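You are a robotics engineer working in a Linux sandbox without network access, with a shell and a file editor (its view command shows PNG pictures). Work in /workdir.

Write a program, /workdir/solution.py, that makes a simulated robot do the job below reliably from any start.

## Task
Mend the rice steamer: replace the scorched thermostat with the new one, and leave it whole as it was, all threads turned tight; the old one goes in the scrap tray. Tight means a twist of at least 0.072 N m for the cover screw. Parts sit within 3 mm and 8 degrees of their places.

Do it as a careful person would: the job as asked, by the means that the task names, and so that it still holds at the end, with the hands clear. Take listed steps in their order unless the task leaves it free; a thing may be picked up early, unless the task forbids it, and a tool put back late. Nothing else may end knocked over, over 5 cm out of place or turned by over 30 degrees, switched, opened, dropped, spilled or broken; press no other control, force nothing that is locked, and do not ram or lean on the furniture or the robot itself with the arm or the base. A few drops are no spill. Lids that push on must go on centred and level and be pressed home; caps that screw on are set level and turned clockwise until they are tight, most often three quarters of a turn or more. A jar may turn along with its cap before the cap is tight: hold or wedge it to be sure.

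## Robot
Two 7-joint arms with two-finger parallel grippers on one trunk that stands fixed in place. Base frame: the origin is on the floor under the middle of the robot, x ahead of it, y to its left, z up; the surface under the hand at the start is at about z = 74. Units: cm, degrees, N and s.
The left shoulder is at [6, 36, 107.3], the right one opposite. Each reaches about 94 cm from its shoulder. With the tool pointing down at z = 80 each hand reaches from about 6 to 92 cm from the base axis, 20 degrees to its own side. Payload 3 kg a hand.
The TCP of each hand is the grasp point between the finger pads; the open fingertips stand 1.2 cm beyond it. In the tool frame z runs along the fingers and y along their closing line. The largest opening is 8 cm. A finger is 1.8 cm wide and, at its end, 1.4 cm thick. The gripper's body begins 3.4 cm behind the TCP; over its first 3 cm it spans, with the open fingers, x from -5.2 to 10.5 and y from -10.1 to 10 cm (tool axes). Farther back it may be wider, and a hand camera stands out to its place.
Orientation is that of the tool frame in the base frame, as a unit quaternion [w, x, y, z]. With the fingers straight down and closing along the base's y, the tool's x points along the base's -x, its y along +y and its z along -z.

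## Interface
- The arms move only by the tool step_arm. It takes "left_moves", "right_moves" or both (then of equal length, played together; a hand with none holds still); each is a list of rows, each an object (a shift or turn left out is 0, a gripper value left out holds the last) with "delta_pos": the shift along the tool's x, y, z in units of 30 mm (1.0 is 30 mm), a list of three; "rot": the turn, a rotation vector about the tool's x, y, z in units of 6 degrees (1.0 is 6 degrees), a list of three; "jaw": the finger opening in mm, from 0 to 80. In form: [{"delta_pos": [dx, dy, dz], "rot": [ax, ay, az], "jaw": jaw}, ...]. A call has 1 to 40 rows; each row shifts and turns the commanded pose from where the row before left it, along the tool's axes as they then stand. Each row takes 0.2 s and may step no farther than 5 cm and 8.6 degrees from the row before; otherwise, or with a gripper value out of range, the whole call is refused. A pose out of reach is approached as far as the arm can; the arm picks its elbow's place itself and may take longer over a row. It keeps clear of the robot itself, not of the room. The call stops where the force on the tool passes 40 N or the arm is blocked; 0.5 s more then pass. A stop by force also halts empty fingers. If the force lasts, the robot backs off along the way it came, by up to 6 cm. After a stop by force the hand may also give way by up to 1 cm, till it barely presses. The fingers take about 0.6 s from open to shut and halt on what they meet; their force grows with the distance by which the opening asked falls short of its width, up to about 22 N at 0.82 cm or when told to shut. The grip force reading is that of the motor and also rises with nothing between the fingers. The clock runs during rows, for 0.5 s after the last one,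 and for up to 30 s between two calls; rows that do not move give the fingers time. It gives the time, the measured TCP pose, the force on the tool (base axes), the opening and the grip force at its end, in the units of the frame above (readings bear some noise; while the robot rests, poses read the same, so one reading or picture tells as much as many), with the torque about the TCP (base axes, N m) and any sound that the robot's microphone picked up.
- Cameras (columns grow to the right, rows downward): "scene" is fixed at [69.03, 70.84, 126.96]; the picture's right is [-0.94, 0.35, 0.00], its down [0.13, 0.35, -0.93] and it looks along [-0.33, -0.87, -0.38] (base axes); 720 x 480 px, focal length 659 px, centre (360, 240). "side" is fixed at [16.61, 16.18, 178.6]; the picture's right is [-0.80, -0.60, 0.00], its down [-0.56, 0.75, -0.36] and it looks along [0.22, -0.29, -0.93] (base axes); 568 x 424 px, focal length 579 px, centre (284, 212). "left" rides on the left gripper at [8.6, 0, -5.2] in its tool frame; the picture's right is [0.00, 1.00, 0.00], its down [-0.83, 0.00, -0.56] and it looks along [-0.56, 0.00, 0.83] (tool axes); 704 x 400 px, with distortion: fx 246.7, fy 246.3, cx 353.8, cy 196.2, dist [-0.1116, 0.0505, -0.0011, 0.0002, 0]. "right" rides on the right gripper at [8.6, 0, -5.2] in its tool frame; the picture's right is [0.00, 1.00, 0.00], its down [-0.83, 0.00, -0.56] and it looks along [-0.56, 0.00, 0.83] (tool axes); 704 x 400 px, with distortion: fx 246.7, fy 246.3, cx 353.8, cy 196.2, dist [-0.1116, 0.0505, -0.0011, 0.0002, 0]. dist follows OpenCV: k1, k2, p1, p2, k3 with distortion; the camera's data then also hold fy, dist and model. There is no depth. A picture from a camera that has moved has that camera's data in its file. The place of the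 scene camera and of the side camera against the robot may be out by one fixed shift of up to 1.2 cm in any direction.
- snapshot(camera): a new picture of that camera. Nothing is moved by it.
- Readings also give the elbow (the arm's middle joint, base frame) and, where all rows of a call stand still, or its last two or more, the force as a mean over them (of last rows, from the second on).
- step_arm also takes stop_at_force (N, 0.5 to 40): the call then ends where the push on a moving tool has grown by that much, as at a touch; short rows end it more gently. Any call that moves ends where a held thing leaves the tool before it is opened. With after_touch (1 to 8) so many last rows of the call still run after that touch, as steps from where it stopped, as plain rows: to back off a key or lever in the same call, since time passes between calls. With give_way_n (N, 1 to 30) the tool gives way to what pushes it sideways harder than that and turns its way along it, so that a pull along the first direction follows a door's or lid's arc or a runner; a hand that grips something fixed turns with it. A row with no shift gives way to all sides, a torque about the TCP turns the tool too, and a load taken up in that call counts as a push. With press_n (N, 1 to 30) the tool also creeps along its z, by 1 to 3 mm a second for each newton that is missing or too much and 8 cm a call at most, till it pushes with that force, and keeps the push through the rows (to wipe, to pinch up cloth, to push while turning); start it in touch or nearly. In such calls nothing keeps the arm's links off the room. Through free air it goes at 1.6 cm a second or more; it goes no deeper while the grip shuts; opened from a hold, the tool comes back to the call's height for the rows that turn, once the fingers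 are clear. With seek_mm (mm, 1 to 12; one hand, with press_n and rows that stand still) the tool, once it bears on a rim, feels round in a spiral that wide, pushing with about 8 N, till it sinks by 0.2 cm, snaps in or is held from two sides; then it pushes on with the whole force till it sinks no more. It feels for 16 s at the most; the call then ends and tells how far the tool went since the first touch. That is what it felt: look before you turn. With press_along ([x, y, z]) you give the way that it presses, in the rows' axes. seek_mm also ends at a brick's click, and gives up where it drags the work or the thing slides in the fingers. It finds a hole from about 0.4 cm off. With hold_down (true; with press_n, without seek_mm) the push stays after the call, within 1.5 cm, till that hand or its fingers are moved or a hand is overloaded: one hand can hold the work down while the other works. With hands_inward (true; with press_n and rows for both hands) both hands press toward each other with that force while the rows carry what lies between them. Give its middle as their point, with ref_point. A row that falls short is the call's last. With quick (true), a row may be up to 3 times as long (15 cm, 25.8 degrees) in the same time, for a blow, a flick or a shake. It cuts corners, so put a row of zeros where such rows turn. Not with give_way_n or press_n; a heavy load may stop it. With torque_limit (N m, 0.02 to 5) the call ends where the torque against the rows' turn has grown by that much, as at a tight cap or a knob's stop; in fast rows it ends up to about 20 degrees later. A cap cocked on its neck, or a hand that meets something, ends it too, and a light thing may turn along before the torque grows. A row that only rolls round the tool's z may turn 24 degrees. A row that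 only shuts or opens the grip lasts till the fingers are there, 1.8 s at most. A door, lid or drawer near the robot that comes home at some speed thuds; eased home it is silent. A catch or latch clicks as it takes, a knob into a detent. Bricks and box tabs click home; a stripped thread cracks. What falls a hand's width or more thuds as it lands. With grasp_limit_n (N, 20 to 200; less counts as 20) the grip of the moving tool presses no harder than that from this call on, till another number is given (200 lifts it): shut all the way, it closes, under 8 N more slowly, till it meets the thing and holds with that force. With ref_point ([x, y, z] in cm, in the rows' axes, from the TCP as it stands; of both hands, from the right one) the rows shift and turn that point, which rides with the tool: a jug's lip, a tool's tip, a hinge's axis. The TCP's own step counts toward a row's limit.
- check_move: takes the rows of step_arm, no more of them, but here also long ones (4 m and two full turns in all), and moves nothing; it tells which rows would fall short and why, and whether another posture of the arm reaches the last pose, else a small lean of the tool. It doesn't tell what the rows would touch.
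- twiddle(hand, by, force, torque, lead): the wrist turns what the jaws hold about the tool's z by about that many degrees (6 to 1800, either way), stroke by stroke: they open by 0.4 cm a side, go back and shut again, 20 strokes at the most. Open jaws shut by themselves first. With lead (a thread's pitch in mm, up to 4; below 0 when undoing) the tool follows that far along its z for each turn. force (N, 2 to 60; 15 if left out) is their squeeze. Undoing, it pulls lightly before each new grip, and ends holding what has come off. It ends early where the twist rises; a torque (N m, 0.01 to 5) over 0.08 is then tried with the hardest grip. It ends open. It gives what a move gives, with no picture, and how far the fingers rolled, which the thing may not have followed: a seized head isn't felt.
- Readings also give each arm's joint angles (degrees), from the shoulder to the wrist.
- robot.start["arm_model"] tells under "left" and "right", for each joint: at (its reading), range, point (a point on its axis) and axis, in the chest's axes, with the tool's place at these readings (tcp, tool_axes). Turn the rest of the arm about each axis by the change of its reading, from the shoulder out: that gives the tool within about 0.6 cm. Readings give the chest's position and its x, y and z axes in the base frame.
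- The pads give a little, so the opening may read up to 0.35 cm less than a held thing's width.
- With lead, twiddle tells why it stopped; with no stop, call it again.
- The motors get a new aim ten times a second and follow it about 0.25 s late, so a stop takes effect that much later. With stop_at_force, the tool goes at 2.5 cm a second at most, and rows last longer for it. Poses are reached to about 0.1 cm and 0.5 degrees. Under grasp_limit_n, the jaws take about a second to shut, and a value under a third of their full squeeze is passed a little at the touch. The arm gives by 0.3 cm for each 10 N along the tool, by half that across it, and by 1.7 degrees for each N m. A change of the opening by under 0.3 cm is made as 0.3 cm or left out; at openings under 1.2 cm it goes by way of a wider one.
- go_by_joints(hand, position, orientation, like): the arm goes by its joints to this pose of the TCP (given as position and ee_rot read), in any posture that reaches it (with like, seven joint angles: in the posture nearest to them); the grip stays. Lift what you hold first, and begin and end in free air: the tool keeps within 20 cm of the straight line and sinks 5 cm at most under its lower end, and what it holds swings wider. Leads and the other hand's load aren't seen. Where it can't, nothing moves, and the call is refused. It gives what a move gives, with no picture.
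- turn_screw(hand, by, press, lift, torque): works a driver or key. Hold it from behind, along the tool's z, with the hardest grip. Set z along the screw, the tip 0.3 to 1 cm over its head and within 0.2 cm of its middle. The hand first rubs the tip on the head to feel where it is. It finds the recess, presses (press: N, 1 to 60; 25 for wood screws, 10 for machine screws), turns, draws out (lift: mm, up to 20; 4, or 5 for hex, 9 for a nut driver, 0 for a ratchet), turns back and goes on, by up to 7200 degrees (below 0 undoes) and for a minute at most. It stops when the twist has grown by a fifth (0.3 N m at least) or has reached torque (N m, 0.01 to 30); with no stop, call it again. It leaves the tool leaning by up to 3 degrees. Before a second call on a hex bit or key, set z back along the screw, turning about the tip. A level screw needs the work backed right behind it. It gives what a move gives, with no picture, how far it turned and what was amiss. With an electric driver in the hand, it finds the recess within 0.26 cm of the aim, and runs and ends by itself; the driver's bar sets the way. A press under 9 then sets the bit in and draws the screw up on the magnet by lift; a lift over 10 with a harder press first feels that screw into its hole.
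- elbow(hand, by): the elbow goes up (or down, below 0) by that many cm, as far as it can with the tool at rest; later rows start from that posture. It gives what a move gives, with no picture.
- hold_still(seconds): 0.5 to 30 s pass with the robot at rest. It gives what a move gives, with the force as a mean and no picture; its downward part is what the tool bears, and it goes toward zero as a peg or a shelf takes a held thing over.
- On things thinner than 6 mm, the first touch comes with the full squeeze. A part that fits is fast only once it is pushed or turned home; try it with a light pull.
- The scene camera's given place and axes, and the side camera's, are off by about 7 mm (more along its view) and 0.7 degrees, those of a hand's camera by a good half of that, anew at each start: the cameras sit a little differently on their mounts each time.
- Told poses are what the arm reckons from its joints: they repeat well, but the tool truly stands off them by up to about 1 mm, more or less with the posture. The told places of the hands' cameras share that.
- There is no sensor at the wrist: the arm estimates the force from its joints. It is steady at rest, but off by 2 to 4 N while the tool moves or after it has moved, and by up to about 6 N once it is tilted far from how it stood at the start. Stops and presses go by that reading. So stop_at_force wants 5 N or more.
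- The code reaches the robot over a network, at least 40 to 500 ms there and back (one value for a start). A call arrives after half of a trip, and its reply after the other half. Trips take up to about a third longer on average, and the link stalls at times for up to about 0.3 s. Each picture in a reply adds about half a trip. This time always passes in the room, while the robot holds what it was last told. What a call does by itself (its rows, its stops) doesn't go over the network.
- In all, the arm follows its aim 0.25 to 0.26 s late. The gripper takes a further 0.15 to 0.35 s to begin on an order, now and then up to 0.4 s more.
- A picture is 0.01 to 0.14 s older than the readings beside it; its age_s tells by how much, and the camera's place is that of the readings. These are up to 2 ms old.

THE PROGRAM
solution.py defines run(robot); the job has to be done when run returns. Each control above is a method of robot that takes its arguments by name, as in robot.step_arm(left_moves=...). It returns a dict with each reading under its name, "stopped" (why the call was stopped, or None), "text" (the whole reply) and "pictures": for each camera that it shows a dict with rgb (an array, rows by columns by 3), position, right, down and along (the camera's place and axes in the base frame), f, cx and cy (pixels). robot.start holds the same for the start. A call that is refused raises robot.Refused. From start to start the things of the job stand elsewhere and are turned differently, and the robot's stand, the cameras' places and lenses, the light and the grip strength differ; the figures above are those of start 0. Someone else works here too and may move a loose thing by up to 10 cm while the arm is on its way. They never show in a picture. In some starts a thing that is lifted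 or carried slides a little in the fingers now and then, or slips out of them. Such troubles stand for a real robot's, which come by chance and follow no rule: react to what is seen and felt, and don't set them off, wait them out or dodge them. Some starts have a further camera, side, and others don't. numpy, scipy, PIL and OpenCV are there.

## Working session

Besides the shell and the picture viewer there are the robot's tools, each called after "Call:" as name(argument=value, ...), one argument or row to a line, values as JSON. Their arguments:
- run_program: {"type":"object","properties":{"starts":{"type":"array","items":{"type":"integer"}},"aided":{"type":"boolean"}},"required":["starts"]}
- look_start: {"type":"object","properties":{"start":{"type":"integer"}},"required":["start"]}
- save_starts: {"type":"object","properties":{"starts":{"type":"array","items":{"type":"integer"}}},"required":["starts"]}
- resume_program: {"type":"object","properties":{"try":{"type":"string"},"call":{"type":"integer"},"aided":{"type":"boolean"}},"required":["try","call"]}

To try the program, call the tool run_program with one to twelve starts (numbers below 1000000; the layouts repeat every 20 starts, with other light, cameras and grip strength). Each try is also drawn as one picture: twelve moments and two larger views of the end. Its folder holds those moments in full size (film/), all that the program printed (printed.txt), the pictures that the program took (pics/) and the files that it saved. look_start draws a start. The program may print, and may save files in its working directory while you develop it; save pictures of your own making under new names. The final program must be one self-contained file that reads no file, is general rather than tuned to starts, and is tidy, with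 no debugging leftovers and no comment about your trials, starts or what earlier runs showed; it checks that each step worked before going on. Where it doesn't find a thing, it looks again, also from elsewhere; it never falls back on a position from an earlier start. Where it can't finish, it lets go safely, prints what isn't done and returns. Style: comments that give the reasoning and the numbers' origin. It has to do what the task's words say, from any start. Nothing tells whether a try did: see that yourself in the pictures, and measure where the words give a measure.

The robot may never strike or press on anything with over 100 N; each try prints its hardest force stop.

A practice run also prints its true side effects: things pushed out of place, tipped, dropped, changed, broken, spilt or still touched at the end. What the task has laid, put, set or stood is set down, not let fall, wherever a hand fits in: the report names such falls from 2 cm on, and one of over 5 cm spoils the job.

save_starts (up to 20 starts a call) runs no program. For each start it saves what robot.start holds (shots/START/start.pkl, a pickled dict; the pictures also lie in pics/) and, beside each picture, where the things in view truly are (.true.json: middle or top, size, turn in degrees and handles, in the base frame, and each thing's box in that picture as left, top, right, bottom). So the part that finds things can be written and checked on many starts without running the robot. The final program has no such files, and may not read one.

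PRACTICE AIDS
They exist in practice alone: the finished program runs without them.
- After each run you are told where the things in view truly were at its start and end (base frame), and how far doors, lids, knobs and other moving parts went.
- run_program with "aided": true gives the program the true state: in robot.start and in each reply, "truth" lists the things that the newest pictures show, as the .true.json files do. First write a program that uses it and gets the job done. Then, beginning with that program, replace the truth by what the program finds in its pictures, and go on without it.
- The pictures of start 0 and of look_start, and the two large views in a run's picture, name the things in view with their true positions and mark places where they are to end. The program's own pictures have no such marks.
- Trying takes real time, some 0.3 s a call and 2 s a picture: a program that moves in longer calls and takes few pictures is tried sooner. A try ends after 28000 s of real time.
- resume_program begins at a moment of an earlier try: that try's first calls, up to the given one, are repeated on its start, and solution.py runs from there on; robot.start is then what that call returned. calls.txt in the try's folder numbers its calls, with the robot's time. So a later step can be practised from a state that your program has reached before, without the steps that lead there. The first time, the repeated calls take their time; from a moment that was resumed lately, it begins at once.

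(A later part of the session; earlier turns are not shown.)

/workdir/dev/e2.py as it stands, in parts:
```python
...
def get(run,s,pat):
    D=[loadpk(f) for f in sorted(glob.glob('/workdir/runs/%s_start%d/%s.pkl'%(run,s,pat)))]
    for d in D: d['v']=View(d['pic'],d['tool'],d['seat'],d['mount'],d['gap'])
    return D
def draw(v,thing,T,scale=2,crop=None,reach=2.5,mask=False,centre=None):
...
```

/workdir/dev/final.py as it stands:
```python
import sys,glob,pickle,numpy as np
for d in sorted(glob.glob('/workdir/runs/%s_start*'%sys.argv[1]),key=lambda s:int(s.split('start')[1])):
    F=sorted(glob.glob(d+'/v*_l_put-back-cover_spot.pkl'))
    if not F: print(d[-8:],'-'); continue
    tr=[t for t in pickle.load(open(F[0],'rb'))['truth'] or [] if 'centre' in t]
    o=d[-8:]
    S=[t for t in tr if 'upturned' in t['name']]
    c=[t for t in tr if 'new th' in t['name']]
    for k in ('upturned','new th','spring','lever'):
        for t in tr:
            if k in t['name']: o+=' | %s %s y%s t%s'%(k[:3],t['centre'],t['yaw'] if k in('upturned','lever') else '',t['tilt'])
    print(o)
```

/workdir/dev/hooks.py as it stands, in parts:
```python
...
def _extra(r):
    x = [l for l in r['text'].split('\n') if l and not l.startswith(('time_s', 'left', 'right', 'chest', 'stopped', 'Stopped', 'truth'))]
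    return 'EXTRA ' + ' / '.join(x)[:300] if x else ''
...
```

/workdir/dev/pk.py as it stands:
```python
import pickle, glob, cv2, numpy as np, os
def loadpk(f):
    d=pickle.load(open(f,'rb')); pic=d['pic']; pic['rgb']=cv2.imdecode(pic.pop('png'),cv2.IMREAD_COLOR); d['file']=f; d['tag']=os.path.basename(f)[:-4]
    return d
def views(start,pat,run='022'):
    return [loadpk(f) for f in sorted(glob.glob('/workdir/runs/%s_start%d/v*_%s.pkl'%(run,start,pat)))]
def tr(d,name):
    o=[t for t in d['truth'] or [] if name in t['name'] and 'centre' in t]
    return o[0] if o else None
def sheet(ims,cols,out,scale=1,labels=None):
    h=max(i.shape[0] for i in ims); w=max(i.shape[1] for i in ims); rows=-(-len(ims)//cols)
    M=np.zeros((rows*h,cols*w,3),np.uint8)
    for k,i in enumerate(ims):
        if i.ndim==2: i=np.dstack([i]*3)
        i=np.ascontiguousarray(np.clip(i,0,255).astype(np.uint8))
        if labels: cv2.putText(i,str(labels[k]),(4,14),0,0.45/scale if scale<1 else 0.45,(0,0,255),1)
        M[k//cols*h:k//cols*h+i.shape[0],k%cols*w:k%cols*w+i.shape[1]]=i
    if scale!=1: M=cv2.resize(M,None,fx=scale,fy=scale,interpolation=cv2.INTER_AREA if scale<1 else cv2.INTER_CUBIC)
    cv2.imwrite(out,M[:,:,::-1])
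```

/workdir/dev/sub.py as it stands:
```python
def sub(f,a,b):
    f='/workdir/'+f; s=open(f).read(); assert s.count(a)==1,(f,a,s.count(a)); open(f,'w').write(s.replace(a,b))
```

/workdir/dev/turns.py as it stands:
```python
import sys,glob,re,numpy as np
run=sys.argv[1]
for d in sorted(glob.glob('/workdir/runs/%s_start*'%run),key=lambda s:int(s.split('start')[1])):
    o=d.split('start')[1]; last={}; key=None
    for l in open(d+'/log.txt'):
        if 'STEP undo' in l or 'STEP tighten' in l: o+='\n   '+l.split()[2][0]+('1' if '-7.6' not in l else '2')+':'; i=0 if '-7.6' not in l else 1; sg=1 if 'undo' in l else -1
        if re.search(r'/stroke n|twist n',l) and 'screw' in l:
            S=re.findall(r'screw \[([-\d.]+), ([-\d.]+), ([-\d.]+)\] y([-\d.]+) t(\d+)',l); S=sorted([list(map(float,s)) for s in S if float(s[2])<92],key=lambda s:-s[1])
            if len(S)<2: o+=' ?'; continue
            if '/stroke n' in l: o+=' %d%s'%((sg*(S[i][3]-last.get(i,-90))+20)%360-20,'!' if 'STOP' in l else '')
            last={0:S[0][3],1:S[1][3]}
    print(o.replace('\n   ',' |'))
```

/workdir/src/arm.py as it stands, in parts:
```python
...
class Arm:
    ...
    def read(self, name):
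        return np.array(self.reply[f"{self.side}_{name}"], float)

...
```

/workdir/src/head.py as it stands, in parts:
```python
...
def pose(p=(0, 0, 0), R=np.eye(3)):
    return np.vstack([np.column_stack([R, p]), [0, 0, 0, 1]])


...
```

```bash
cd /workdir && python3 - <<'E'
exec(open('/workdir/dev/sub.py').read())
sub('dev/hooks.py',"'stopped', 'Stopped', 'truth'))]","'stopped', 'Stopped', 'truth', 'head pan', 'stops so far'))]")
E
for s in 132 133 134 135 136 137 138 139 142 146 148 149; do sed -i -E 's/ EXTRA head pan.*$//' runs/033_start$s/log.txt; done
python3 dev/brief.py 033 | cut -c1-220 | head -120; python3 dev/turns.py 033; python3 dev/final.py 033
```

```text
== 033_start132 [' 1125 END elbow -0.29']
     506    UNWIND right [-23.5   8.8  32.  124.3  -6.4  48.9  13. ] [  3.8   3.4   4.1 121.6  -0.5  55.4   8.7] [ 60.46 -28.48  27.06] None
  q cover 0.95 f_calibr 0.83 cover re 0.98 screwdri 0.68 scrap tr 0.76 new ther 0.94 f_hand_o 0.72 f_gauge_ 0.78 f_set_ti 0.72 lever 0.76 steamer 0.82 old ther 0.63 f_seat 0.51 f_check_ 0.97
== 033_start133 [' 1177 END elbow -0.69']
     513 PRINT Trying again: the lever slipped out of the fingers.
  q cover 0.91 f_calibr 0.85 cover re 0.90 screwdri 0.67 scrap tr 0.81 new ther 0.84 f_hand_o 0.76 f_gauge_ 0.82 f_set_ti 0.66 lever 0.72 steamer 0.82 old ther 0.70 f_seat 0.52 f_check_ 0.94
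== 033_start134 [' 1128 END elbow -0.21']
     476     r set_aside/set_down/touch n22 [41.86 -2.75  1.28] y88.9 F [-0.5  0.2 -0.1] Tz -0.08 gap 0.54 J[18 29 19] J7 -34.3 E[ 26 -27 131]   STOP in row 1 the force on t
    1119     r set_aside/set_down/touch n23 [41.92 -2.72  1.31] y89.0 F [-1.1 -0.7  0.2] Tz 0.1 gap 0.54 J[22 28 16] J7 -40.9 E[ 25 -26 132]   STOP in row 1 the force on the
  q cover 0.85 f_calibr 0.79 cover re 0.99 screwdri 0.74 scrap tr 0.66 new ther 0.96 f_hand_o 0.71 f_gauge_ 0.81 f_set_ti 0.68 lever 0.68 steamer 0.83 old ther 0.60 f_seat 0.43 f_check_ 0.93
== 033_start135 [' 1222 END elbow -0.6']
     483    UNWIND right [-30.1  -8.4  35.4 132.2   5.5  55.  -87.3] [  4.2  -9.9   1.9 127.9  -0.1  62.2 -83.1] [ 54.92 -30.88  33.13] None
     601 PRINT Trying again: the old thermostat slipped out of the fingers.
     863    UNWIND right [ 29.2  -7.3 -22.9 132.3  -3.7  54.6 -81.6] [  4.7  -9.8   1.2 127.8   0.   62.  -84.4] [ 55.06 -30.99  33.12] None
    1150     l stroke/enter/set_tip n5 [53.04 -4.26 22.59] y32.2 F [ 0.4  1.3 -0.4] Tz 0.02 gap 3.08 J[28 18 14] J7 76.5 E[ 20  26 135]  screw [53.1, 11.1, 89.9] y-110.0 t0 
    1156     l tighten/stroke n23 [53.14 -4.23 22.57] y119.4 F [-0.6  1.2  7.2] Tz -0.07 gap 3.08 J[-7 28 52] J7 -183.4 E[ 26  32 133]  screw [53.1, 11.1, 89.9] y-110.0 t0 ;
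    1157     l tighten/draw_out n3 [53.19 -4.13 23.17] y122.1 F [ 1.2 -0.2 -0.1] Tz -0.07 gap 3.08 J[-7 27 52] J7 -181.0 E[ 25  32 133]    EXTRA stops so far: 1, the hardest
    1160     l tighten/stroke n15 [53.25 -4.01 23.17] y32.2 F [ 1.1 -0.2  0.6] Tz -0.13 gap 3.08 J[28 18 13] J7 75.8 E[ 20  26 135]    EXTRA stops so far: 1, the hardest at 
    1162     l enter/set_tip/move n3 [53.06 -4.35 23.15] y32.2 F [ 2.1  0.4 -1.6] Tz 0.01 gap 3.08 J[28 18 13] J7 76.1 E[ 20  26 135]    EXTRA stops so far: 1, the hardest a
    1164     l stroke/enter/set_tip n5 [53.07 -4.29 22.52] y32.2 F [-0.3  3.3  8.6] Tz -0.03 gap 3.08 J[29 18 13] J7 76.5 E[ 20  26 135]  screw [53.1, 11.1, 89.9] y-110.0 t0
    1169     l tighten/stroke n23 [53.1  -4.2  22.52] y153.3 F [ 1.1  0.4 -1. ] Tz -0.04 gap 3.08 J[-2 25 46] J7 -152.0 E[ 25  30 134]  screw [53.1, 11.0, 89.9] y-110.0 t0 ;
    1170     l tighten/feels_tight/twist n3 [53.14 -4.2  22.52] y148.1 F [-1.4  1.4  6.9] Tz 0.25 gap 3.08 J[-2 26 47] J7 -156.9 E[ 25  31 133]  screw [53.1, 11.0, 89.9] y-1
    1172     l tighten/feels_tight/twist n3 [53.15 -4.25 22.51] y142.2 F [-0.7  0.6  8.8] Tz 0.41 gap 3.08 J[-3 26 48] J7 -162.3 E[ 25  31 133]  screw [53.1, 11.0, 89.9] y-1
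    1173     l tighten/feels_tight/twist n3 [53.15 -4.27 22.51] y136.4 F [-0.3  2.5  7.5] Tz 0.42 gap 3.08 J[-4 26 49] J7 -167.6 E[ 25  31 133]  screw [53.1, 11.0, 89.9] y-1
    1174     l tighten/feels_tight/twist n3 [53.14 -4.27 22.51] y130.3 F [-0.8  2.5 11. ] Tz 0.46 gap 3.08 J[-5 27 50] J7 -173.2 E[ 25  31 133]  screw [53.1, 11.0, 89.9] y-1
    1176     l tighten/feels_tight/draw_out n3 [53.14 -4.28 23.09] y132.5 F [-0.3 -0.7 -0.2] Tz -0.19 gap 3.08 J[-4 26 50] J7 -171.4 E[ 25  31 133]    EXTRA stops so far: 1,
    1176     l tighten/feels_tight n1 [53.2  -4.21 23.1 ] y147.5 F [ 0.8  1.  -0.1] Tz -0.09 gap 3.08 J[-2 25 48] J7 -157.7 E[ 25  31 133]    EXTRA stops so far: 1, the hard
    1178     l tighten/feels_tight/twist n3 [53.17 -4.25 23.09] y141.7 F [ 0.5  0.  -1.3] Tz -0.08 gap 3.08 J[-3 26 49] J7 -163.0 E[ 25  31 133]    EXTRA stops so far: 1, th
    1179     l tighten/feels_tight/twist n3 [53.14 -4.25 23.11] y135.6 F [ 0.2  1.1 -0.1] Tz -0.11 gap 3.08 J[-4 26 50] J7 -168.6 E[ 25  31 133]    EXTRA stops so far: 1, th
    1180     l tighten/feels_tight/twist n3 [53.13 -4.29 23.1 ] y129.3 F [0.6 0.6 1.2] Tz -0.08 gap 3.08 J[-5 26 51] J7 -174.5 E[ 25  31 133]    EXTRA stops so far: 1, the h
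    1185     l return_driver/hand_over/travel n20 [44.68  4.4  34.75] y0.2 F [1.6 1.7 2.8] Tz -0.13 gap 3.08 J[ 16 -18  14] J7 -10.5 E[  3  35 140]    EXTRA stops so far: 1,
    1188     r return_driver/hand_over/travel n11 [44.9  -5.25 36.32] y89.8 F [-1.5  0.2  0. ] Tz -0.21 gap 2.62 J[ 25 -19   4] J7 -96.4 E[  3 -37 140]    EXTRA stops so far
    1191     r hand_over/grasp/move n4 [44.88 -1.87 32.91] y90.6 F [-0.4 -0.2  0.5] Tz 0.07 gap 2.62 J[ 27 -13   6] J7 -99.0 E[  6 -35 140]    EXTRA stops so far: 1, the har
    1192     r grasp/settle/move n3 [44.86 -1.89 33.01] y90.4 F [-0.6  0.2  0.6] Tz -0.01 gap 2.62 J[ 27 -13   6] J7 -99.2 E[  6 -35 140]    EXTRA stops so far: 1, the harde
    1195     r hand_over/grasp/move n8 [44.75 -0.02 31.14] y90.1 F [-0.5 -0.9 -0.3] Tz 0.01 gap 2.62 J[ 28 -10   8] J7 -100.2 E[  8 -34 140]    EXTRA stops so far: 1, the ha
    1196     r grasp/settle/move n3 [44.95 -0.09 31.14] y90.3 F [-0.4  0.  -0.8] Tz -0.07 gap 2.62 J[ 28 -10   7] J7 -100.8 E[  8 -34 140]    EXTRA stops so far: 1, the hard
    1198     r grasp/close/jaws n2 [44.86 -0.05 31.13] y90.6 F [-2.8  0.2 -0.3] Tz 0.02 gap 0.53 J[ 28 -10   7] J7 -101.0 E[  8 -34 140]    EXTRA stops so far: 1, the hardes
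    1198     r hand_over/grasp/close n1 [44.76 -0.07 31.14] y90.4 F [-1.9  0.2 -0.6] Tz 0.0 gap 0.53 J[ 28 -10   7] J7 -100.9 E[  8 -34 140]    EXTRA stops so far: 1, the ha
    1200     l hand_over/release/jaws n2 [44.73  4.36 34.74] y0.3 F [0.7 1.7 3.3] Tz -0.1 gap 4.97 J[ 16 -18  14] J7 -10.6 E[  3  35 140]    EXTRA stops so far: 1, the harde
    1202     l hand_over/release/move n6 [44.63 10.1  40.34] y0.3 F [ 0.9 -0.1  2.8] Tz -0.13 gap 4.97 J[ 12 -26   8] J7 -7.0 E[ -1  36 139]    EXTRA stops so far: 1, the ha
    1205     l hand_over/park/travel n13 [55.02 43.97 27.92] y0.2 F [ 0.2 -0.6 -0.2] Tz -0.09 gap 4.97 J[-9 -6  0] J7 -8.9 E[ 11  37 140]    EXTRA stops so far: 1, the harde
    1207     r set_aside/set_down/travel n8 [36.93 -7.67 22.  ] y89.2 F [-1.1  0.4 -1. ] Tz 0.06 gap 0.53 J[ 20 -16  22] J7 -60.5 E[  3 -34 140]    EXTRA stops so far: 1, th
    1209     r set_down/travel/move n7 [36.75 -7.54  3.9 ] y89.3 F [0.8 0.7 0.8] Tz -0.04 gap 0.53 J[24 17 17] J7 -53.0 E[ 20 -27 135]    EXTRA stops so far: 1, the hardest 
    1213     r set_aside/set_down/touch n23 [36.83 -7.64  1.49] y88.9 F [ 0.4  0.2 -0.9] Tz 0.03 gap 0.56 J[25 22 15] J7 -52.6 E[ 22 -26 134]   STOP in row 1 the force on th
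    1214     r set_aside/set_down/touch n11 [36.82 -7.61  1.48] y88.9 F [ 0.1  0.1 -0.5] Tz 0.05 gap 0.56 J[25 22 15] J7 -52.6 E[ 22 -26 134]   STOP in row 2 the force on th
    1215     r set_down/release/jaws n2 [36.82 -7.61  1.48] y88.9 F [ 0.5  0.2 -0.7] Tz 0.06 gap 2.66 J[25 22 15] J7 -52.7 E[ 22 -26 134]    EXTRA stops so far: 1, the harde
    1217     r set_down/release/move n5 [36.76 -8.26  6.87] y88.9 F [-1.9 -0.9 -1.8] Tz -0.03 gap 2.66 J[16 10 25] J7 -56.1 E[ 18 -29 137]    EXTRA stops so far: 1, the hard
    1222     r clear_hands/park/travel n16 [ 54.98 -30.95  28.12] y89.0 F [-0.7  0.9 -2. ] Tz 0.03 gap 2.66 J[-2 -7  8] J7 -83.9 E[ 10 -35 140]    EXTRA stops so far: 1, the
  q cover 0.95 f_calibr 0.84 cover re 0.98 screwdri 0.63 scrap tr 0.80 new ther 0.91 f_hand_o 0.72 f_gauge_ 0.74 f_set_ti 0.70 lever 0.71 steamer 0.81 old ther 0.68 f_seat 0.48 f_check_ 0.92
== 033_start136 [' 1160 END elbow -0.48']
     539    UNWIND right [-22.8   1.7  37.1 132.6  -1.7  46.3  15.5] [  5.9  -3.    8.2 129.7   0.3  53.5  14.1] [ 55.47 -23.53  27.01] None
  q cover 0.95 f_calibr 0.85 cover re 0.86 screwdri 0.73 scrap tr 0.82 new ther 0.91 f_hand_o 0.70 f_gauge_ 0.87 f_set_ti 0.69 lever 0.73 steamer 0.82 old ther 0.63 f_seat 0.49 f_check_ 0.97
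== 033_start137 [' 1322 END elbow -0.4']
     554    UNWIND right [-23.6  -8.1  28.9 132.9   4.7  53.9 -87.3] [  3.7 -10.3   2.1 128.5   0.3  61.3 -84. ] [ 54.88 -31.04  33.16] None
  q cover 0.93 f_calibr 0.40 cover re 0.97 screwdri 0.65 scrap tr 0.78 new ther 0.95 f_hand_o 0.70 f_gauge_ 0.86 f_set_ti 0.70 lever 0.71 steamer 0.78 old ther 0.66 f_seat 0.49 f_check_ 0.97
== 033_start138 [' 1099 END elbow -0.28']
     493     r set_aside/set_down/travel n13 [ 60.34 -21.79  22.06] y-0.3 F [1.4 0.7 0.4] Tz -0.08 gap 0.0 J[-15  10  30] J7 20.0 E[ 19 -35 137]   STOP in row 1 the held thi
     493 PRINT Trying again: the lever slipped out of the fingers.
  MOVED   498   SPOT lever [ 59.7  -17.86   0.  ] y0.0 l0.0 moved 4.02 [0.0, 0.0, 0.0, 0.0, 0.0, 0.0, 0.0, 0.93, 0.75,
  q cover 0.85 f_calibr 0.82 cover re 0.95 screwdri 0.72 scrap tr 0.76 new ther 0.93 f_hand_o 0.75 f_gauge_ 0.73 f_set_ti 0.68 lever 0.66 steamer 0.81 old ther 0.64 f_seat 0.52 f_check_ 0.93
== 033_start139 [' 1160 END elbow 0.11']
  q cover 0.95 f_calibr 0.83 cover re 0.95 screwdri 0.67 scrap tr 0.72 new ther 0.78 f_hand_o 0.76 f_gauge_ 0.79 f_set_ti 0.71 lever 0.75 steamer 0.83 old ther 0.70 f_seat 0.41 f_check_ 0.94
== 033_start142 [' 1208 END elbow -1.02']
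     603    UNWIND right [-23.3  -7.6  28.5 132.3   4.8  54.5   2.5] [ -0.4 -10.    5.9 128.    1.4  62.    5.1] [ 54.95 -30.93  33.13] None
  q cover 0.95 f_calibr 0.47 cover re 0.97 screwdri 0.71 scrap tr 0.65 new ther 1.00 f_hand_o 0.70 f_gauge_ 0.86 f_set_ti 0.68 lever 0.74 steamer 0.80 old ther 0.74 f_seat 0.45 f_check_ 0.93
== 033_start146 ['  786 END elbow -0.0']
     584 PRINT Trying again: the lever slipped out of the fingers.
  MOVED   589   SPOT lever [58.38 -6.69  0.  ] y1.0 l0.0 moved 4.28 [0.06, 0.0, 0.06, 0.01, 0.0, 0.06, 0.06, 0.86, 0.6
     674 PRINT Trying again: the old thermostat slipped out of the fingers.
  MOVED   679   SPOT old thermostat [57.73 13.44 10.  ] y0.5 l0.0 moved 4.31 [0.12, 0.11, 0.22, 0.1, 0.12, 0.77, 0.14,
     743 PRINT Trying again: the new thermostat slipped out of the fingers.
     746   MISS new thermostat [57.83 13.4  10.  ] y-0.2 l0.0 moved 0.00 [0.44, 0.21, 0.44, 0.19, 0.14, 0.18, 0.08, 0.13, 0.11, 0.19, 0.19] 0.3s new th [57.9, 13.4, 87.1] y-
     749 PRINT Trying again: the right hand was stopped on its way.
     754   MISS new thermostat [57.83 13.4  10.  ] y-0.2 l0.0 moved 0.00 [0.44, 0.21, 0.44, 0.26, 0.12, 0.08, 0.15, 0.15, 0.21, 0.09, 0.15] 0.3s new th [57.9, 13.4, 87.1] y-
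     757 PRINT Trying again: the right hand was stopped on its way.
     762   MISS new thermostat [57.83 13.4  10.  ] y-0.2 l0.0 moved 0.00 [0.46, 0.23, 0.46, 0.2, 0.12, 0.09, 0.18, 0.15, 0.16, 0.09, 0.18] 0.3s new th [57.9, 13.4, 87.1] y-1
     765 PRINT Stopped: the right hand was stopped on its way. Not done: seat the new thermostat; put back the spring; put back the lever; put back the cover; tighten the fi
  q cover 0.80 f_calibr 0.84 cover re 0.90 screwdri 0.64 scrap tr 0.74 new ther 0.82 f_hand_o 0.77 f_gauge_ 0.84 f_set_ti 0.68 lever 0.75 steamer 0.84 old ther 0.66
== 033_start148 ['  658 END elbow -0.01']
  MOVED   611   SPOT new thermostat [62.3   3.03  0.  ] y0.0 l0.0 moved 9.43 [0.01, 0.03, 0.03, 0.01, 0.02, 0.07, 0.07
     618    UNWIND right [ -6.9  42.2  53.6  90.6 -36.4  65.8 -80.1] [  6.2  30.9  35.6  88.5 -18.8  66.5 -89.6] [62.33  2.91 27.05] None
     620     r hover/travel/move n7 [62.33  3.09 10.01] y135.1 F [ 0.4 -1.2  4.3] Tz 0.13 gap 4.83 J[10 44 30] J7 -85.6 E[ 32 -28 125]   STOP in row 6 the force on the tool 
     620 PRINT Trying again: the right hand was stopped on its way.
     624 PRINT Trying again: the right hand was stopped on its way.
     631 PRINT Trying again: the right hand was stopped on its way.
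     638 PRINT Stopped: the right hand was stopped on its way. Not done: seat the new thermostat; put back the spring; put back the lever; put back the cover; tighten the fi
  q cover 0.94 f_calibr 0.82 cover re 0.93 screwdri 0.70 scrap tr 0.68 new ther 0.80 f_hand_o 0.74 f_gauge_ 0.76 f_set_ti 0.72 lever 0.67 steamer 0.83 old ther 0.55
== 033_start149 [' 1221 END elbow -0.9']
     648    UNWIND right [ -9.6  22.5  43.4 110.5 -19.3  54.7  43.4] [  4.6  14.9  27.8 108.4  -8.2  58.8  36.1] [58.64 -5.19 26.97] None
  q cover 0.92 f_calibr 0.82 cover re 0.86 screwdri 0.66 scrap tr 0.61 new ther 0.84 f_hand_o 0.74 f_gauge_ 0.77 f_set_ti 0.67 lever 0.75 steamer 0.82 old ther 0.64 f_seat 0.52 f_check_ 0.92
132 |u1: 231 272 270 272 269 269 270 270 273 |u2: 221 269 271 270 270 270 186 267 271 |t1: 242 267 268 270 270 270 270 161! |t2: 242 210 177 269 269 270 269 268 49!
133 |u1: 238 271 270 270 270 270 270 271 273 |u2: 224 271 270 270 271 270 270 269 275 |t1: 239 181 269 178 270 270 270 271 92! |t2: 232 208 267 269 270 270 270 253!
134 |u1: 238 270 235! 251 269 268 270 268 274 271 |u2: 225 271 270 270 270 270 270 270 273 |t1: 270 269 270 269 270 270 269 156! |t2: 233 209 264 268 270 271 269 249!
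135 |u1: 231 271 270 271 270 270 271 270 272 |u2: 217 271 271 270 271 269 271 270 272 |t1: 240 267 270 270 271 270 182 262! |t2: 244 209 266 269 269 269 270 238!
136 |u1: 238 271 270 270 270 270 184 269 269 |u2: ? ? ? ? ? ? ? ? 227 |t1: 238 270 268 271 269 272 269 161! |t2: ? 92 267 270 270 269 ? 134!
137 |u1: 238 271 270 270 270 270 270 271 273 |u2: 222 270 273 270 270 269 270 271 271 |t1: 239 267 270 269 271 269 270 186! |t2: 247 210 267 269 269 270 269 229!
138 |u1: 234 271 270 270 270 271 270 270 273 |u2: 223 271 271 270 270 270 185 267 271 |t1: 235 270 269 271 270 269 270 189! |t2: 241 211 265 270 269 271 270 253!
139 |u1: 246 271 270 270 270 270 270 271 274 |u2: 226 271 270 272 271 269 269 271 271 |t1: 238 272 181 269 271 269 270 265! 6! |t2: 237 268 271 270 271 269 271 194!
142 |u1: 246 273 182 268 270 270 181 270 267 |u2: 226 274 270 270 269 269 269 273 270 |t1: 240 181 268 180 269 270 270 270 102! |t2: 245 270 269 270 270 269 270 187!
146 |u1: 239 273 271 271 269 270 268 271 273 |u2: 227 271 271 270 271 207! 272 268 272 270
148 |u1: 243 271 270 270 270 184 268 272 272 |u2: 227 271 270 270 271 181 268 182 182
149 |u1: 245 274 270 270 270 270 270 183 180 |u2: 226 272 268 270 271 272 269 271 272 |t1: 243 269 269 270 270 270 270 162! |t2: 242 267 270 270 269 270 270 174!
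start132 | upt [56.8, 3.4, 82.9] y-90.0 t0 | new [57.9, 3.5, 87.1] y t0 | spr [57.8, 3.5, 87.6] y t0 | lev [54.6, 3.5, 88.8] y-90.0 t0
start133 | upt [56.9, 8.5, 82.9] y-90.0 t0 | new [57.9, 8.5, 87.1] y t0 | spr [57.9, 8.6, 87.6] y t0 | lev [54.7, 8.6, 88.8] y-90.0 t0
start134 | upt [56.9, 8.5, 82.9] y-90.0 t0 | new [57.9, 8.5, 87.1] y t0 | spr [57.9, 8.5, 87.6] y t0 | lev [54.6, 8.5, 88.8] y-90.0 t0
start135 | upt [51.9, 3.5, 82.9] y-90.0 t0 | new [53.0, 3.5, 87.1] y t0 | spr [52.9, 3.5, 87.6] y t0 | lev [49.6, 3.6, 88.8] y-90.0 t0
start136 | upt [51.9, 8.4, 82.9] y-90.0 t0 | new [53.0, 8.4, 87.1] y t0 | spr [52.9, 8.4, 87.6] y t0 | lev [49.7, 8.4, 88.8] y-90.0 t0
start137 | upt [51.9, 8.4, 82.9] y-90.0 t0 | new [52.9, 8.5, 87.1] y t0 | spr [52.9, 8.5, 87.6] y t0 | lev [49.7, 8.5, 88.8] y-90.0 t0
start138 | upt [56.9, 8.5, 82.9] y-90.0 t0 | new [57.9, 8.6, 87.1] y t0 | spr [57.9, 8.6, 87.6] y t0 | lev [54.6, 8.5, 88.8] y-90.0 t0
start139 | upt [46.9, 13.4, 82.9] y-90.0 t0 | new [48.0, 13.5, 87.1] y t0 | spr [48.0, 13.5, 87.6] y t0 | lev [44.7, 13.5, 88.8] y-90.0 t0
start142 | upt [46.9, 13.4, 82.9] y-90.0 t0 | new [48.0, 13.3, 87.1] y t0 | spr [48.0, 13.3, 87.6] y t0 | lev [44.7, 13.3, 88.8] y-90.0 t0
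start146 -
start148 -
start149 | upt [46.8, 13.3, 82.9] y-90.0 t0 | new [47.8, 13.3, 87.1] y t0 | spr [47.9, 13.3, 87.6] y t0 | lev [44.6, 13.3, 88.8] y-90.0 t0
```

```bash
cd /workdir && sed -i -E 's/ EXTRA stops so far.*$//' runs/033_start*/log.txt; grep -n -B3 -A4 "40 N" runs/033_start134/log.txt | cut -c1-330 | head -30; echo; grep -n -B2 -A2 "40 N" runs/033_start135/log.txt | cut -c1-420 | head -30; echo; sed -n '/MOVED\|611 /,$p' runs/033_start148/log.txt | cut -c1-260 | head -30
```

```text
378-  468     l hand_over/park/travel n13 [54.96 43.98 27.92] y-0.0 F [-0.4  0.6 -0.1] Tz 0.18 gap 4.99 J[-1 -6 -8] J7 -8.6 E[ 11  37 140]   
379-  470     r set_aside/set_down/travel n8 [41.83 -2.8  21.99] y89.4 F [-2.9  0.1 -0.3] Tz -0.01 gap 0.54 J[ 3 -5 39] J7 -57.8 E[  9 -31 139]   
380-  472     r set_down/travel/move n7 [41.8  -2.81  3.87] y89.0 F [-3.6 -0.2 -0.1] Tz 0.12 gap 0.54 J[14 25 23] J7 -36.1 E[ 25 -28 133]   
381:  476     r set_aside/set_down/touch n22 [41.86 -2.75  1.28] y88.9 F [-0.5  0.2 -0.1] Tz -0.08 gap 0.54 J[18 29 19] J7 -34.3 E[ 26 -27 131]   STOP in row 1 the force on the tool passed its limit at 40 N (the readings are from
382-  477     r set_aside/set_down/touch n9 [41.85 -2.77  1.28] y88.9 F [-1.  -0.4  0. ] Tz -0.08 gap 0.54 J[18 29 19] J7 -34.3 E[ 26 -27 131]   STOP in row 2 the force on the tool changed by as much as was asked; the commanded 
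383-  478     r set_down/release/jaws n2 [41.85 -2.77  1.28] y89.0 F [-0.8  0.1 -0.3] Tz -0.1 gap 2.62 J[18 29 19] J7 -34.3 E[ 26 -27 131]   
384-  480     r set_down/release/move n5 [41.85 -3.47  6.76] y88.9 F [-1.9 -0.1 -1. ] Tz -0.03 gap 2.62 J[ 9 20 29] J7 -39.5 E[ 23 -29 135]   
385-  480    LOOK v048_r_return-driver_spot drift 0.193
--
866- 1111     l hand_over/park/travel n13 [54.88 43.96 27.95] y-1.1 F [-1.2 -0.8 -0.3] Tz 0.13 gap 4.99 J[-11  -6   2] J7 -10.5 E[ 11  37 140]   
867- 1113     r set_aside/set_down/travel n8 [41.92 -2.76 22.  ] y88.5 F [-0.4  0.3 -0.7] Tz 0.06 gap 0.54 J[12 -4 29] J7 -55.1 E[ 10 -31 139]   
868- 1115     r set_down/travel/move n7 [41.84 -2.66  3.93] y88.6 F [-1.7  0.1 -0.6] Tz 0.0 gap 0.54 J[20 24 19] J7 -41.9 E[ 24 -27 133]   
869: 1119     r set_aside/set_down/touch n23 [41.92 -2.72  1.31] y89.0 F [-1.1 -0.7  0.2] Tz 0.1 gap 0.54 J[22 28 16] J7 -40.9 E[ 25 -26 132]   STOP in row 1 the force on the tool passed its limit at 40 N (the readings are from
870- 1120     r set_aside/set_down/touch n9 [41.91 -2.73  1.31] y89.0 F [-1.1 -0.6 -0.5] Tz 0.05 gap 0.54 J[22 28 16] J7 -40.8 E[ 25 -26 132]   STOP in row 3 the force on the tool changed by as much as was asked; the commanded 
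871- 1121     r set_down/release/jaws n2 [41.91 -2.73  1.31] y89.0 F [-1.1  0.1 -0.7] Tz 0.06 gap 2.62 J[22 28 16] J7 -40.8 E[ 25 -26 132]   
872- 1123     r set_down/release/move n5 [41.9  -3.5   6.72] y89.0 F [-0.9  0.6 -2. ] Tz -0.18 gap 2.62 J[15 19 24] J7 -44.7 E[ 22 -28 135]   
873- 1123    LOOK v092_r_return-driver_spot drift 0.184

885- 1148     l enter/set_tip/move n3 [52.99 -4.33 23.14] y32.2 F [ 0.6 -0.3 -1.1] Tz 0.01 gap 3.08 J[28 18 14] J7 76.3 E[ 20  26 135]    
886- 1149     l set_tip/settle/move n3 [52.97 -4.44 23.27] y32.2 F [ 1.7 -0.1 -1.8] Tz -0.11 gap 3.08 J[28 18 14] J7 76.2 E[ 20  26 135]    
887: 1150     l stroke/enter/set_tip n5 [53.04 -4.26 22.59] y32.2 F [ 0.4  1.3 -0.4] Tz 0.02 gap 3.08 J[28 18 14] J7 76.5 E[ 20  26 135]  screw [53.1, 11.1, 89.9] y-110.0 t0 ; screw [53.0, -4.1, 90.0] y45.0 t0 ; screw [53.3, -4.4, 95.1] y-56.0 t84 STOP in row 4 the force on the tool passed its limit at 40 N (the readings are from
888- 1150   AIM tip [-0.17  0.09  7.51] screw [53.   -4.17 14.9 ] shift [0.1 0. ] cover yaw -0.9
889- 1150   ENTER was 0.22 now 0.18

  611     r hover/travel/move n6 [59.07 -5.73  7.91] y-14.7 F [ 0.8 -0.4  0.4] Tz 0.11 gap 4.83 J[ 1 35 29] J7 61.6 E[ 30 -31 129]   
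  611    LOOK v056_r_put-in_spot drift 0.046
  611   SPOT new thermostat [62.3   3.03  0.  ] y0.0 l0.0 moved 9.43 [0.01, 0.03, 0.03, 0.01, 0.02, 0.07, 0.07, 0.06, 0.8, 0.12, 0.05] 0.3s new th [62.4, 2.9, 77.1] y126.0 t0
  615     r pick/hover/travel n16 [62.34  2.94 21.94] y135.0 F [0.5 0.3 0.6] Tz 0.07 gap 4.83 J[-7 42 54] J7 -80.1 E[ 31 -32 127]   
  617     r travel/unwind/move n4 [62.3   2.91 27.06] y135.0 F [1.5 1.1 0.9] Tz -0.13 gap 4.83 J[-7 39 55] J7 -81.8 E[ 30 -32 129]   
  618    UNWIND right [ -6.9  42.2  53.6  90.6 -36.4  65.8 -80.1] [  6.2  30.9  35.6  88.5 -18.8  66.5 -89.6] [62.33  2.91 27.05] None
  620     r hover/travel/move n7 [62.33  3.09 10.01] y135.1 F [ 0.4 -1.2  4.3] Tz 0.13 gap 4.83 J[10 44 30] J7 -85.6 E[ 32 -28 125]   STOP in row 6 the force on the tool passed its limit at 40 N (the readings are from
  620 PRINT Trying again: the right hand was stopped on its way.
  621     r put_in/pick/jaws n2 [62.33  3.09 10.02] y135.1 F [ 0.4 -0.5  4.3] Tz 0.1 gap 4.83 J[10 44 30] J7 -85.5 E[ 32 -28 125]   
  622     r pick/hover/travel n4 [62.35  3.06 10.05] y135.0 F [1.1 0.5 5. ] Tz 0.04 gap 4.83 J[10 44 30] J7 -85.2 E[ 32 -27 125]   
  624     r hover/travel/move n3 [62.5   3.23  9.78] y135.7 F [ 2.3 -1.1  1.2] Tz -0.01 gap 4.83 J[ 8 44 31] J7 -87.1 E[ 32 -28 125]   STOP in row 3 the force on the tool passed its limit at 43 N (the readings are from
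  624 PRINT Trying again: the right hand was stopped on its way.
  625     r put_in/pick/jaws n2 [62.51  3.21  9.81] y135.7 F [ 1.6 -2.3  2.1] Tz 0.06 gap 4.83 J[ 9 44 30] J7 -86.8 E[ 32 -28 125]   
  626     r pick/hover/travel n4 [62.47  2.92  9.91] y134.5 F [ 2.7 -1.5  2.4] Tz -0.03 gap 4.83 J[10 44 29] J7 -84.8 E[ 32 -27 125]   
  627     r hover/travel/move n3 [62.39  2.92  7.95] y135.2 F [ 8.  -4.4  4.2] Tz 0.25 gap 4.83 J[10 46 29] J7 -85.2 E[ 32 -27 124]   
  627    LOOK v057_r_put-in_spot drift 0.218
  627   SPOT new thermostat [62.27  2.97  0.  ] y0.0 l0.0 moved 0.06 [0.98] 0.1s new th [62.4, 2.9, 77.1] y126.0 t0
  629     r lift/grasp/move n3 [62.35  2.89  7.44] y135.2 F [ 0.1 -0.5  0.4] Tz 0.1 gap 4.83 J[10 46 28] J7 -85.1 E[ 33 -27 124]   STOP in row 1 the force on the tool changed by as much as was asked; the commanded 
  630     r lift/grasp/jaws n2 [62.36  2.9   7.48] y135.2 F [-0.3  0.2  0.5] Tz 0.07 gap 4.83 J[10 46 28] J7 -85.1 E[ 33 -27 124]   
  631     r lift/grasp/move n3 [62.39  2.92  8.01] y135.2 F [0.5 0.  0.4] Tz 0.04 gap 4.83 J[10 46 29] J7 -85.2 E[ 33 -27 124]   
  631 PRINT Trying again: the right hand was stopped on its way.
  632     r put_in/pick/jaws n2 [62.39  2.92  8.  ] y135.2 F [0.2 0.1 0.4] Tz 0.03 gap 4.83 J[10 46 29] J7 -85.2 E[ 33 -27 124]   
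  634     r pick/hover/travel n4 [62.38  2.93  7.99] y135.2 F [ 2.4 -1.8  0. ] Tz 0.03 gap 4.83 J[10 46 29] J7 -85.2 E[ 33 -27 124]   
  634    LOOK v058_r_put-in_spot drift 0.207
  634   SPOT new thermostat [62.28  2.96  0.  ] y0.0 l0.0 moved 0.01 [0.98] 0.1s new th [62.4, 2.9, 77.1] y126.0 t0
  636     r lift/grasp/move n3 [62.37  2.91  6.07] y134.7 F [ 4.2 -2.2 -0.5] Tz -0.01 gap 4.83 J[11 48 28] J7 -84.4 E[ 33 -27 123]   STOP in row 1 the force on the tool changed by as much as was asked; the commanded 
  637     r lift/grasp/jaws n2 [62.36  2.91  6.07] y134.7 F [ 5.  -3.  -1.2] Tz -0.02 gap 4.83 J[11 48 28] J7 -84.3 E[ 33 -27 123]   
  638     r lift/grasp/move n3 [62.26  2.9   7.81] y135.1 F [ 4.7 -3.  -3.6] Tz 0.01 gap 4.83 J[11 46 28] J7 -84.6 E[ 32 -27 124]   
  638 PRINT Stopped: the right hand was stopped on its way. Not done: seat the new thermostat; put back the spring; put back the lever; put back the cover; tighten the first screw; tighten the second screw; put back the screwdriver.
  642     r make_way/park/travel n16 [ 55.07 -30.95  28.13] y135.3 F [ 1.3  0.4 -0.1] Tz 0.03 gap 4.83 J[-20  -7  25] J7 -132.3 E[ 10 -34 140]   
```

```bash
cd /workdir && for f in runs/0{26,27,28,29,30,31,32,33}_start*/log.txt; do grep -H -A6 "PRINT.*\(slipped\|swung\|askew\)" $f | grep "PRINT\|SPOT\|MISS" | sed -E 's/runs\///; s/\/log.txt//; s/\[[0-9., ]*\] [0-9.]*s//' | cut -c1-200; done
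```

```text
026_start6:  491 PRINT Trying again: the cover slipped out of the fingers.
026_start6-  495   SPOT cover [57.91 13.64 14.92] y0.2 l0.1 moved 0.12  bottom [57.9, 13.6, 90.7] y-90.0 t0
026_start7: 1173 PRINT Trying again: the screwdriver sits askew in the fingers.
026_start7- 1176   SPOT screwdriver [42.38  0.62  0.75] y-90.9 l7.0 moved 0.01  driver [42.4, 5.4, 76.8] y-90.0 t0
031_start122:  856 PRINT Trying again: the cover slipped out of the fingers.
031_start122-  861   SPOT steamer [47.89 13.49 14.6 ] y0.2 l0.0 moved 0.01  upturn [46.9, 13.5, 82.9] y-90.0 t0
031_start131:  120 PRINT Trying again: the screwdriver slipped out of the fingers.
031_start131-  124   SPOT screwdriver [ 36.83 -12.04   0.71] y-88.5 l7.0 moved 2.47  driver [36.5, -7.5, 76.8] y-90.0 t22
031_start131:  576 PRINT Trying again: the lever slipped out of the fingers.
031_start131-  580   SPOT lever [ 55.85 -28.24   0.  ] y0.1 l0.0 moved 0.07  lever [55.9, -28.4, 75.8] y-90.0 t0
033_start133:  513 PRINT Trying again: the lever slipped out of the fingers.
033_start133-  516   SPOT lever [54.65  8.63 13.  ] y-0.3 l0.0 moved 0.12  lever [54.6, 8.5, 88.8] y-90.0 t0
033_start135:  601 PRINT Trying again: the old thermostat slipped out of the fingers.
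033_start135-  604   SPOT old thermostat [52.99  3.55 10.  ] y-0.2 l0.0 moved 0.05  scorch [52.9, 3.5, 87.1] y-90.0 t0
033_start138:  493 PRINT Trying again: the lever slipped out of the fingers.
033_start138-  498   SPOT lever [ 59.7  -17.86   0.  ] y0.0 l0.0 moved 4.02  lever [59.7, -18.0, 75.8] y-90.0 t0
033_start146:  584 PRINT Trying again: the lever slipped out of the fingers.
033_start146-  589   SPOT lever [58.38 -6.69  0.  ] y1.0 l0.0 moved 4.28  lever [58.6, -6.7, 75.8] y-89.0 t0
033_start146:  674 PRINT Trying again: the old thermostat slipped out of the fingers.
033_start146-  679   SPOT old thermostat [57.73 13.44 10.  ] y0.5 l0.0 moved 4.31  scorch [57.9, 13.4, 87.1] y-92.0 t0
033_start146:  743 PRINT Trying again: the new thermostat slipped out of the fingers.
033_start146-  746   MISS new thermostat [57.83 13.4  10.  ] y-0.2 l0.0 moved 0.00  new th [57.9, 13.4, 87.1] y-104.0 t0
033_start146-  749 PRINT Trying again: the right hand was stopped on its way.
```

```bash
cd /workdir && ls runs/033_start146 | head -80; cat runs/033_start146/printed.txt; tail -12 runs/033_start146/calls.txt | cut -c1-200
```

```text
calls.txt
film
film.png
log.txt
pics
printed.txt
solution.py
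v001_r_find-steamer_spot.pkl
v002_l_calibrate_spot.pkl
v003_l_calibrate_spot.pkl
v004_l_calibrate_calibrate.pkl
v005_l_calibrate_calibrate.pkl
v006_l_calibrate_calibrate.pkl
v007_l_calibrate_calibrate.pkl
v008_l_calibrate_calibrate.pkl
v009_l_calibrate_calibrate.pkl
v010_l_survey_spot.pkl
v011_r_calibrate_spot.pkl
v012_r_calibrate_calibrate.pkl
v013_r_calibrate_calibrate.pkl
v014_r_calibrate_calibrate.pkl
v015_r_calibrate_calibrate.pkl
v016_r_calibrate_calibrate.pkl
v017_r_calibrate_calibrate.pkl
v018_r_survey_spot.pkl
v019_r_survey_spot.pkl
v020_r_survey_spot.pkl
v021_r_undo_spot.pkl
v022_l_undo_hand_over.pkl
v023_l_undo_gauge_driver.pkl
v024_l_undo_spot.pkl
v025_l_undo_set_tip.pkl
v026_l_undo_set_tip.pkl
v027_l_undo_set_tip.pkl
v028_l_undo_set_tip.pkl
v029_l_undo_set_tip.pkl
v030_l_undo_set_tip.pkl
v031_l_undo_set_tip.pkl
v032_l_undo_set_tip.pkl
v033_l_undo_set_tip.pkl
v034_l_undo_gauge_driver.pkl
v035_l_undo_spot.pkl
v036_l_undo_set_tip.pkl
v037_l_undo_set_tip.pkl
v038_l_undo_set_tip.pkl
v039_l_undo_set_tip.pkl
v040_l_undo_set_tip.pkl
v041_l_undo_set_tip.pkl
v042_l_undo_set_tip.pkl
v043_l_undo_set_tip.pkl
v044_l_undo_set_tip.pkl
v045_l_undo_set_tip.pkl
v046_r_return-driver_hand_over.pkl
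v047_r_return-driver_spot.pkl
v048_l_take-off-cover_spot.pkl
v049_l_take-off-cover_spot.pkl
v050_r_take-out-lever_spot.pkl
v051_r_take-out-lever_spot.pkl
v052_r_take-out-lever_spot.pkl
v053_r_take-out-lever_spot.pkl
v054_l_take-out-spring_spot.pkl
v055_r_scrap-old_spot.pkl
v056_r_scrap-old_spot.pkl
v057_r_scrap-old_spot.pkl
v058_r_scrap-old_spot.pkl
v059_r_scrap-old_spot.pkl
v060_r_put-in_spot.pkl
v061_r_put-in_spot.pkl
v062_r_put-in_spot.pkl
v063_r_put-in_spot.pkl
Trying again: the lever slipped out of the fingers.
Trying again: the old thermostat slipped out of the fingers.
Trying again: the new thermostat slipped out of the fingers.
Trying again: the right hand was stopped on its way.
Trying again: the right hand was stopped on its way.
Stopped: the right hand was stopped on its way. Not done: seat the new thermostat; put back the spring; put back the lever; put back the cover; tighten the first screw; tighten the second screw; put back the screwdriver.
383 762.1 s snapshot
384 764.6 s step_arm
385 768.8 s step_arm
386 770.8 s step_arm
387 772.9 s step_arm
388 775.9 s step_arm
389 777.1 s step_arm
390 778.4 s step_arm
391 779.6 s step_arm
392 781.0 s step_arm
393 782.7 s step_arm
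394 785.5 s step_arm
```

```bash
cd /workdir && tail -14 runs/033_start146/log.txt | cut -c1-260; tail -12 runs/033_start148/log.txt | cut -c1-260; tail -12 runs/033_start148/calls.txt; cat dev/x4.py; ls runs/033_start146/film
```

```text
  762   MISS new thermostat [57.83 13.4  10.  ] y-0.2 l0.0 moved 0.00 [0.46, 0.23, 0.46, 0.2, 0.12, 0.09, 0.18, 0.15, 0.16, 0.09, 0.18] 0.3s new th [57.9, 13.4, 87.1] y-104.0 t0
  765     r hover/find/travel n9 [61.41 13.28 27.67] y-0.0 F [ 0.3 -0.2  0. ] Tz -0.16 gap 4.83 J[34 61 16] J7 42.9 E[ 31 -16 116]   
  765 PRINT Stopped: the right hand was stopped on its way. Not done: seat the new thermostat; put back the spring; put back the lever; put back the cover; tighten the first screw; tighten the second screw; put back the screwdriver.
  769     r make_way/park/travel n15 [ 54.92 -31.05  28.  ] y-0.2 F [-0.7 -0.4 -0.2] Tz -0.02 gap 4.83 J[ 2 -7  4] J7 5.6 E[ 10 -35 140]   
  771     l set_aside/set_down/travel n6 [46.61 45.49 21.99] y-0.1 F [ 1.4 -0.4 -0.2] Tz -0.08 gap 2.38 J[ -4 -14  -9] J7 -11.2 E[  6  37 140]  spring [46.7, 45.5, 96.4] y-90.0 t0 
  773     l set_down/travel/move n7 [46.71 45.62  3.9 ] y-0.1 F [0.5 0.4 0.4] Tz -0.07 gap 2.38 J[-5 16 -7] J7 -18.7 E[ 22  38 135]  spring [46.8, 45.6, 78.3] y-90.0 t0 
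  776     l set_aside/set_down/touch n23 [46.66 45.63  2.32] y-0.0 F [0.7 1.2 0.1] Tz -0.22 gap 2.38 J[-6 19 -5] J7 -19.6 E[ 24  39 134]  spring [46.7, 45.6, 76.8] y-90.0 t4 STOP in row 1 the force on the tool changed by as much as was asked; the commanded 
  777     l set_aside/set_down/touch n15 [46.68 45.62  2.3 ] y-0.0 F [0.3 0.9 0.4] Tz -0.21 gap 2.38 J[-6 19 -5] J7 -19.6 E[ 24  39 134]  spring [46.7, 45.6, 76.8] y-90.0 t5 STOP in row 2 the force on the tool changed by as much as was asked; the commanded 
  778     l set_aside/set_down/touch n15 [46.67 45.62  2.27] y-0.0 F [-0.1  1.2  0.5] Tz -0.23 gap 2.38 J[-6 19 -5] J7 -19.6 E[ 24  39 134]  spring [46.7, 45.6, 76.8] y-90.0 t8 STOP in row 3 the force on the tool changed by as much as was asked; the commanded 
  780     l set_aside/set_down/touch n15 [46.63 45.64  2.26] y0.1 F [ 0.9  0.7 -0.3] Tz -0.2 gap 2.38 J[-6 19 -5] J7 -19.7 E[ 24  39 134]  spring [46.7, 45.6, 76.7] y-90.0 t11 STOP in row 2 the force on the tool changed by as much as was asked; the commanded 
  781     l set_down/release/jaws n2 [46.63 45.64  2.26] y0.1 F [ 0.9  0.8 -0.1] Tz -0.2 gap 3.17 J[-6 19 -5] J7 -19.6 E[ 24  39 134]   
  783     l set_down/release/move n5 [46.66 45.61  7.68] y0.1 F [ 1.4  0.1 -1.9] Tz -0.27 gap 3.17 J[-3  9 -9] J7 -16.0 E[ 19  38 137]   
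  786     l clear_hands/park/travel n10 [55.05 44.16 27.99] y0.1 F [-0.2 -0.1 -0.3] Tz -0.18 gap 3.17 J[-1 -6 -8] J7 -8.4 E[ 11  37 140]   
  786 END elbow -0.0
  638 PRINT Stopped: the right hand was stopped on its way. Not done: seat the new thermostat; put back the spring; put back the lever; put back the cover; tighten the first screw; tighten the second screw; put back the screwdriver.
  642     r make_way/park/travel n16 [ 55.07 -30.95  28.13] y135.3 F [ 1.3  0.4 -0.1] Tz 0.03 gap 4.83 J[-20  -7  25] J7 -132.3 E[ 10 -34 140]   
  644     l set_aside/set_down/travel n7 [41.72 45.58 22.01] y-0.1 F [1.8 0.2 3.4] Tz -0.11 gap 2.35 J[ -5 -23 -11] J7 -10.5 E[  1  37 140]  spring [41.7, 45.6, 96.4] y-90.0 t1 
  646     l set_down/travel/move n7 [41.8 45.6  3.9] y-0.2 F [ 1.7 -1.   3. ] Tz 0.01 gap 2.35 J[-4 12 -8] J7 -23.3 E[ 20  38 137]  spring [41.8, 45.6, 78.3] y-90.0 t1 
  649     l set_aside/set_down/touch n23 [41.83 45.56  2.39] y-0.2 F [ 0.7 -1.   2.1] Tz 0.07 gap 2.35 J[-6 15 -5] J7 -24.9 E[ 22  38 136]  spring [41.8, 45.6, 76.8] y-90.0 t1 STOP in row 1 the force on the tool changed by as much as was asked; the commanded 
  650     l set_aside/set_down/touch n15 [41.83 45.55  2.38] y-0.2 F [-0.4  0.5  1.7] Tz 0.08 gap 2.35 J[-6 15 -5] J7 -24.9 E[ 22  39 136]  spring [41.8, 45.6, 76.8] y-90.0 t1 STOP in row 2 the force on the tool changed by as much as was asked; the commanded 
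  651     l set_aside/set_down/touch n15 [41.84 45.55  2.37] y-0.2 F [ 0.8 -0.7  3.6] Tz -0.01 gap 2.35 J[-6 15 -5] J7 -24.9 E[ 22  39 136]  spring [41.8, 45.6, 76.8] y-90.0 t2 STOP in row 2 the force on the tool changed by as much as was asked; the commanded 
  652     l set_aside/set_down/touch n15 [41.83 45.54  2.36] y-0.2 F [-1.1 -0.9  2.7] Tz -0.02 gap 2.35 J[-6 15 -5] J7 -24.9 E[ 22  39 136]  spring [41.8, 45.6, 76.8] y-90.0 t2 STOP in row 2 the force on the tool changed by as much as was asked; the commanded 
  654     l set_down/release/jaws n2 [41.86 45.64  2.35] y-0.2 F [-0.4 -0.6  2.5] Tz -0.04 gap 3.24 J[-6 15 -5] J7 -25.0 E[ 22  39 136]   
  655     l set_down/release/move n5 [41.8  45.61  7.84] y-0.2 F [ 1.8 -1.8 -1.1] Tz -0.2 gap 3.24 J[ -1   3 -14] J7 -17.0 E[ 16  38 138]   
  658     l clear_hands/park/travel n11 [55.06 44.02 28.02] y-0.1 F [ 1.6 -0.9  0.2] Tz -0.03 gap 3.24 J[  1  -6 -10] J7 -8.3 E[ 11  37 140]   
  658 END elbow -0.01
342 636.9 s step_arm
343 638.2 s step_arm
344 642.1 s step_arm
345 644.2 s step_arm
346 646.3 s step_arm
347 648.9 s step_arm
348 650.0 s step_arm
349 651.1 s step_arm
350 652.2 s step_arm
351 653.7 s step_arm
352 655.4 s step_arm
353 658.2 s step_arm

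def run(robot):
    job = restore(robot); l = job.left
    print(l.reply['text'][-500:], list(l.reply))
    tip = l.hold[:3, 3] * [0, 1, 1]
    for k in range(22):
        t = job.twist(press_n=8.0, ref_point=tip.tolist())
        print(k, 'yaw %.0f' % l.yaw, t, l.gap, [(s['yaw'], s['centre'][2]) for s in _tr('cover screw')], [s['yaw'] for s in _tr('upturned')], _extra(l.reply))
        if l.roll_room()[1] < 0: break
    job.draw_out(1)
    l.move(pose(job.site + (-10, 18, 27), down(l.yaw)))
    l.unload(); l.play([{'jaw': 60.0}, {}, {}, {}]); print(l.reply['text'][-300:], list(l.reply))
00_0s.png
01_40s.png
02_62s.png
03_97s.png
04_138s.png
05_174s.png
06_255s.png
07_320s.png
08_449s.png
09_617s.png
10_684s.png
11_786s.png
```

```bash
cd /workdir && python3 - <<'E'
exec(open('/workdir/dev/e2.py').read())
ims=[]
for s in (132,135,139,146):
    d=get('033',s,'v*take-out-spring_spot')[0]; c=d['things']['steamer'][:3,3]+[0,0,-2.5]
    ims.append(draw(d['v'],None,pose(c),4,(100,80)))
for s in (132,135,139,142):
    D=get('033',s,'v*put-in_seat'); d=D[0]; c=d['things']['steamer'][:3,3]+[0,0,-2.5]
    ims.append(draw(d['v'],None,pose(c),4,(100,80)))
im=np.vstack([np.hstack(ims[:4]),np.hstack(ims[4:])]); cv2.imwrite('/workdir/pics/sp1.png',im[...,::-1])
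E
```

```text
(no output)
```

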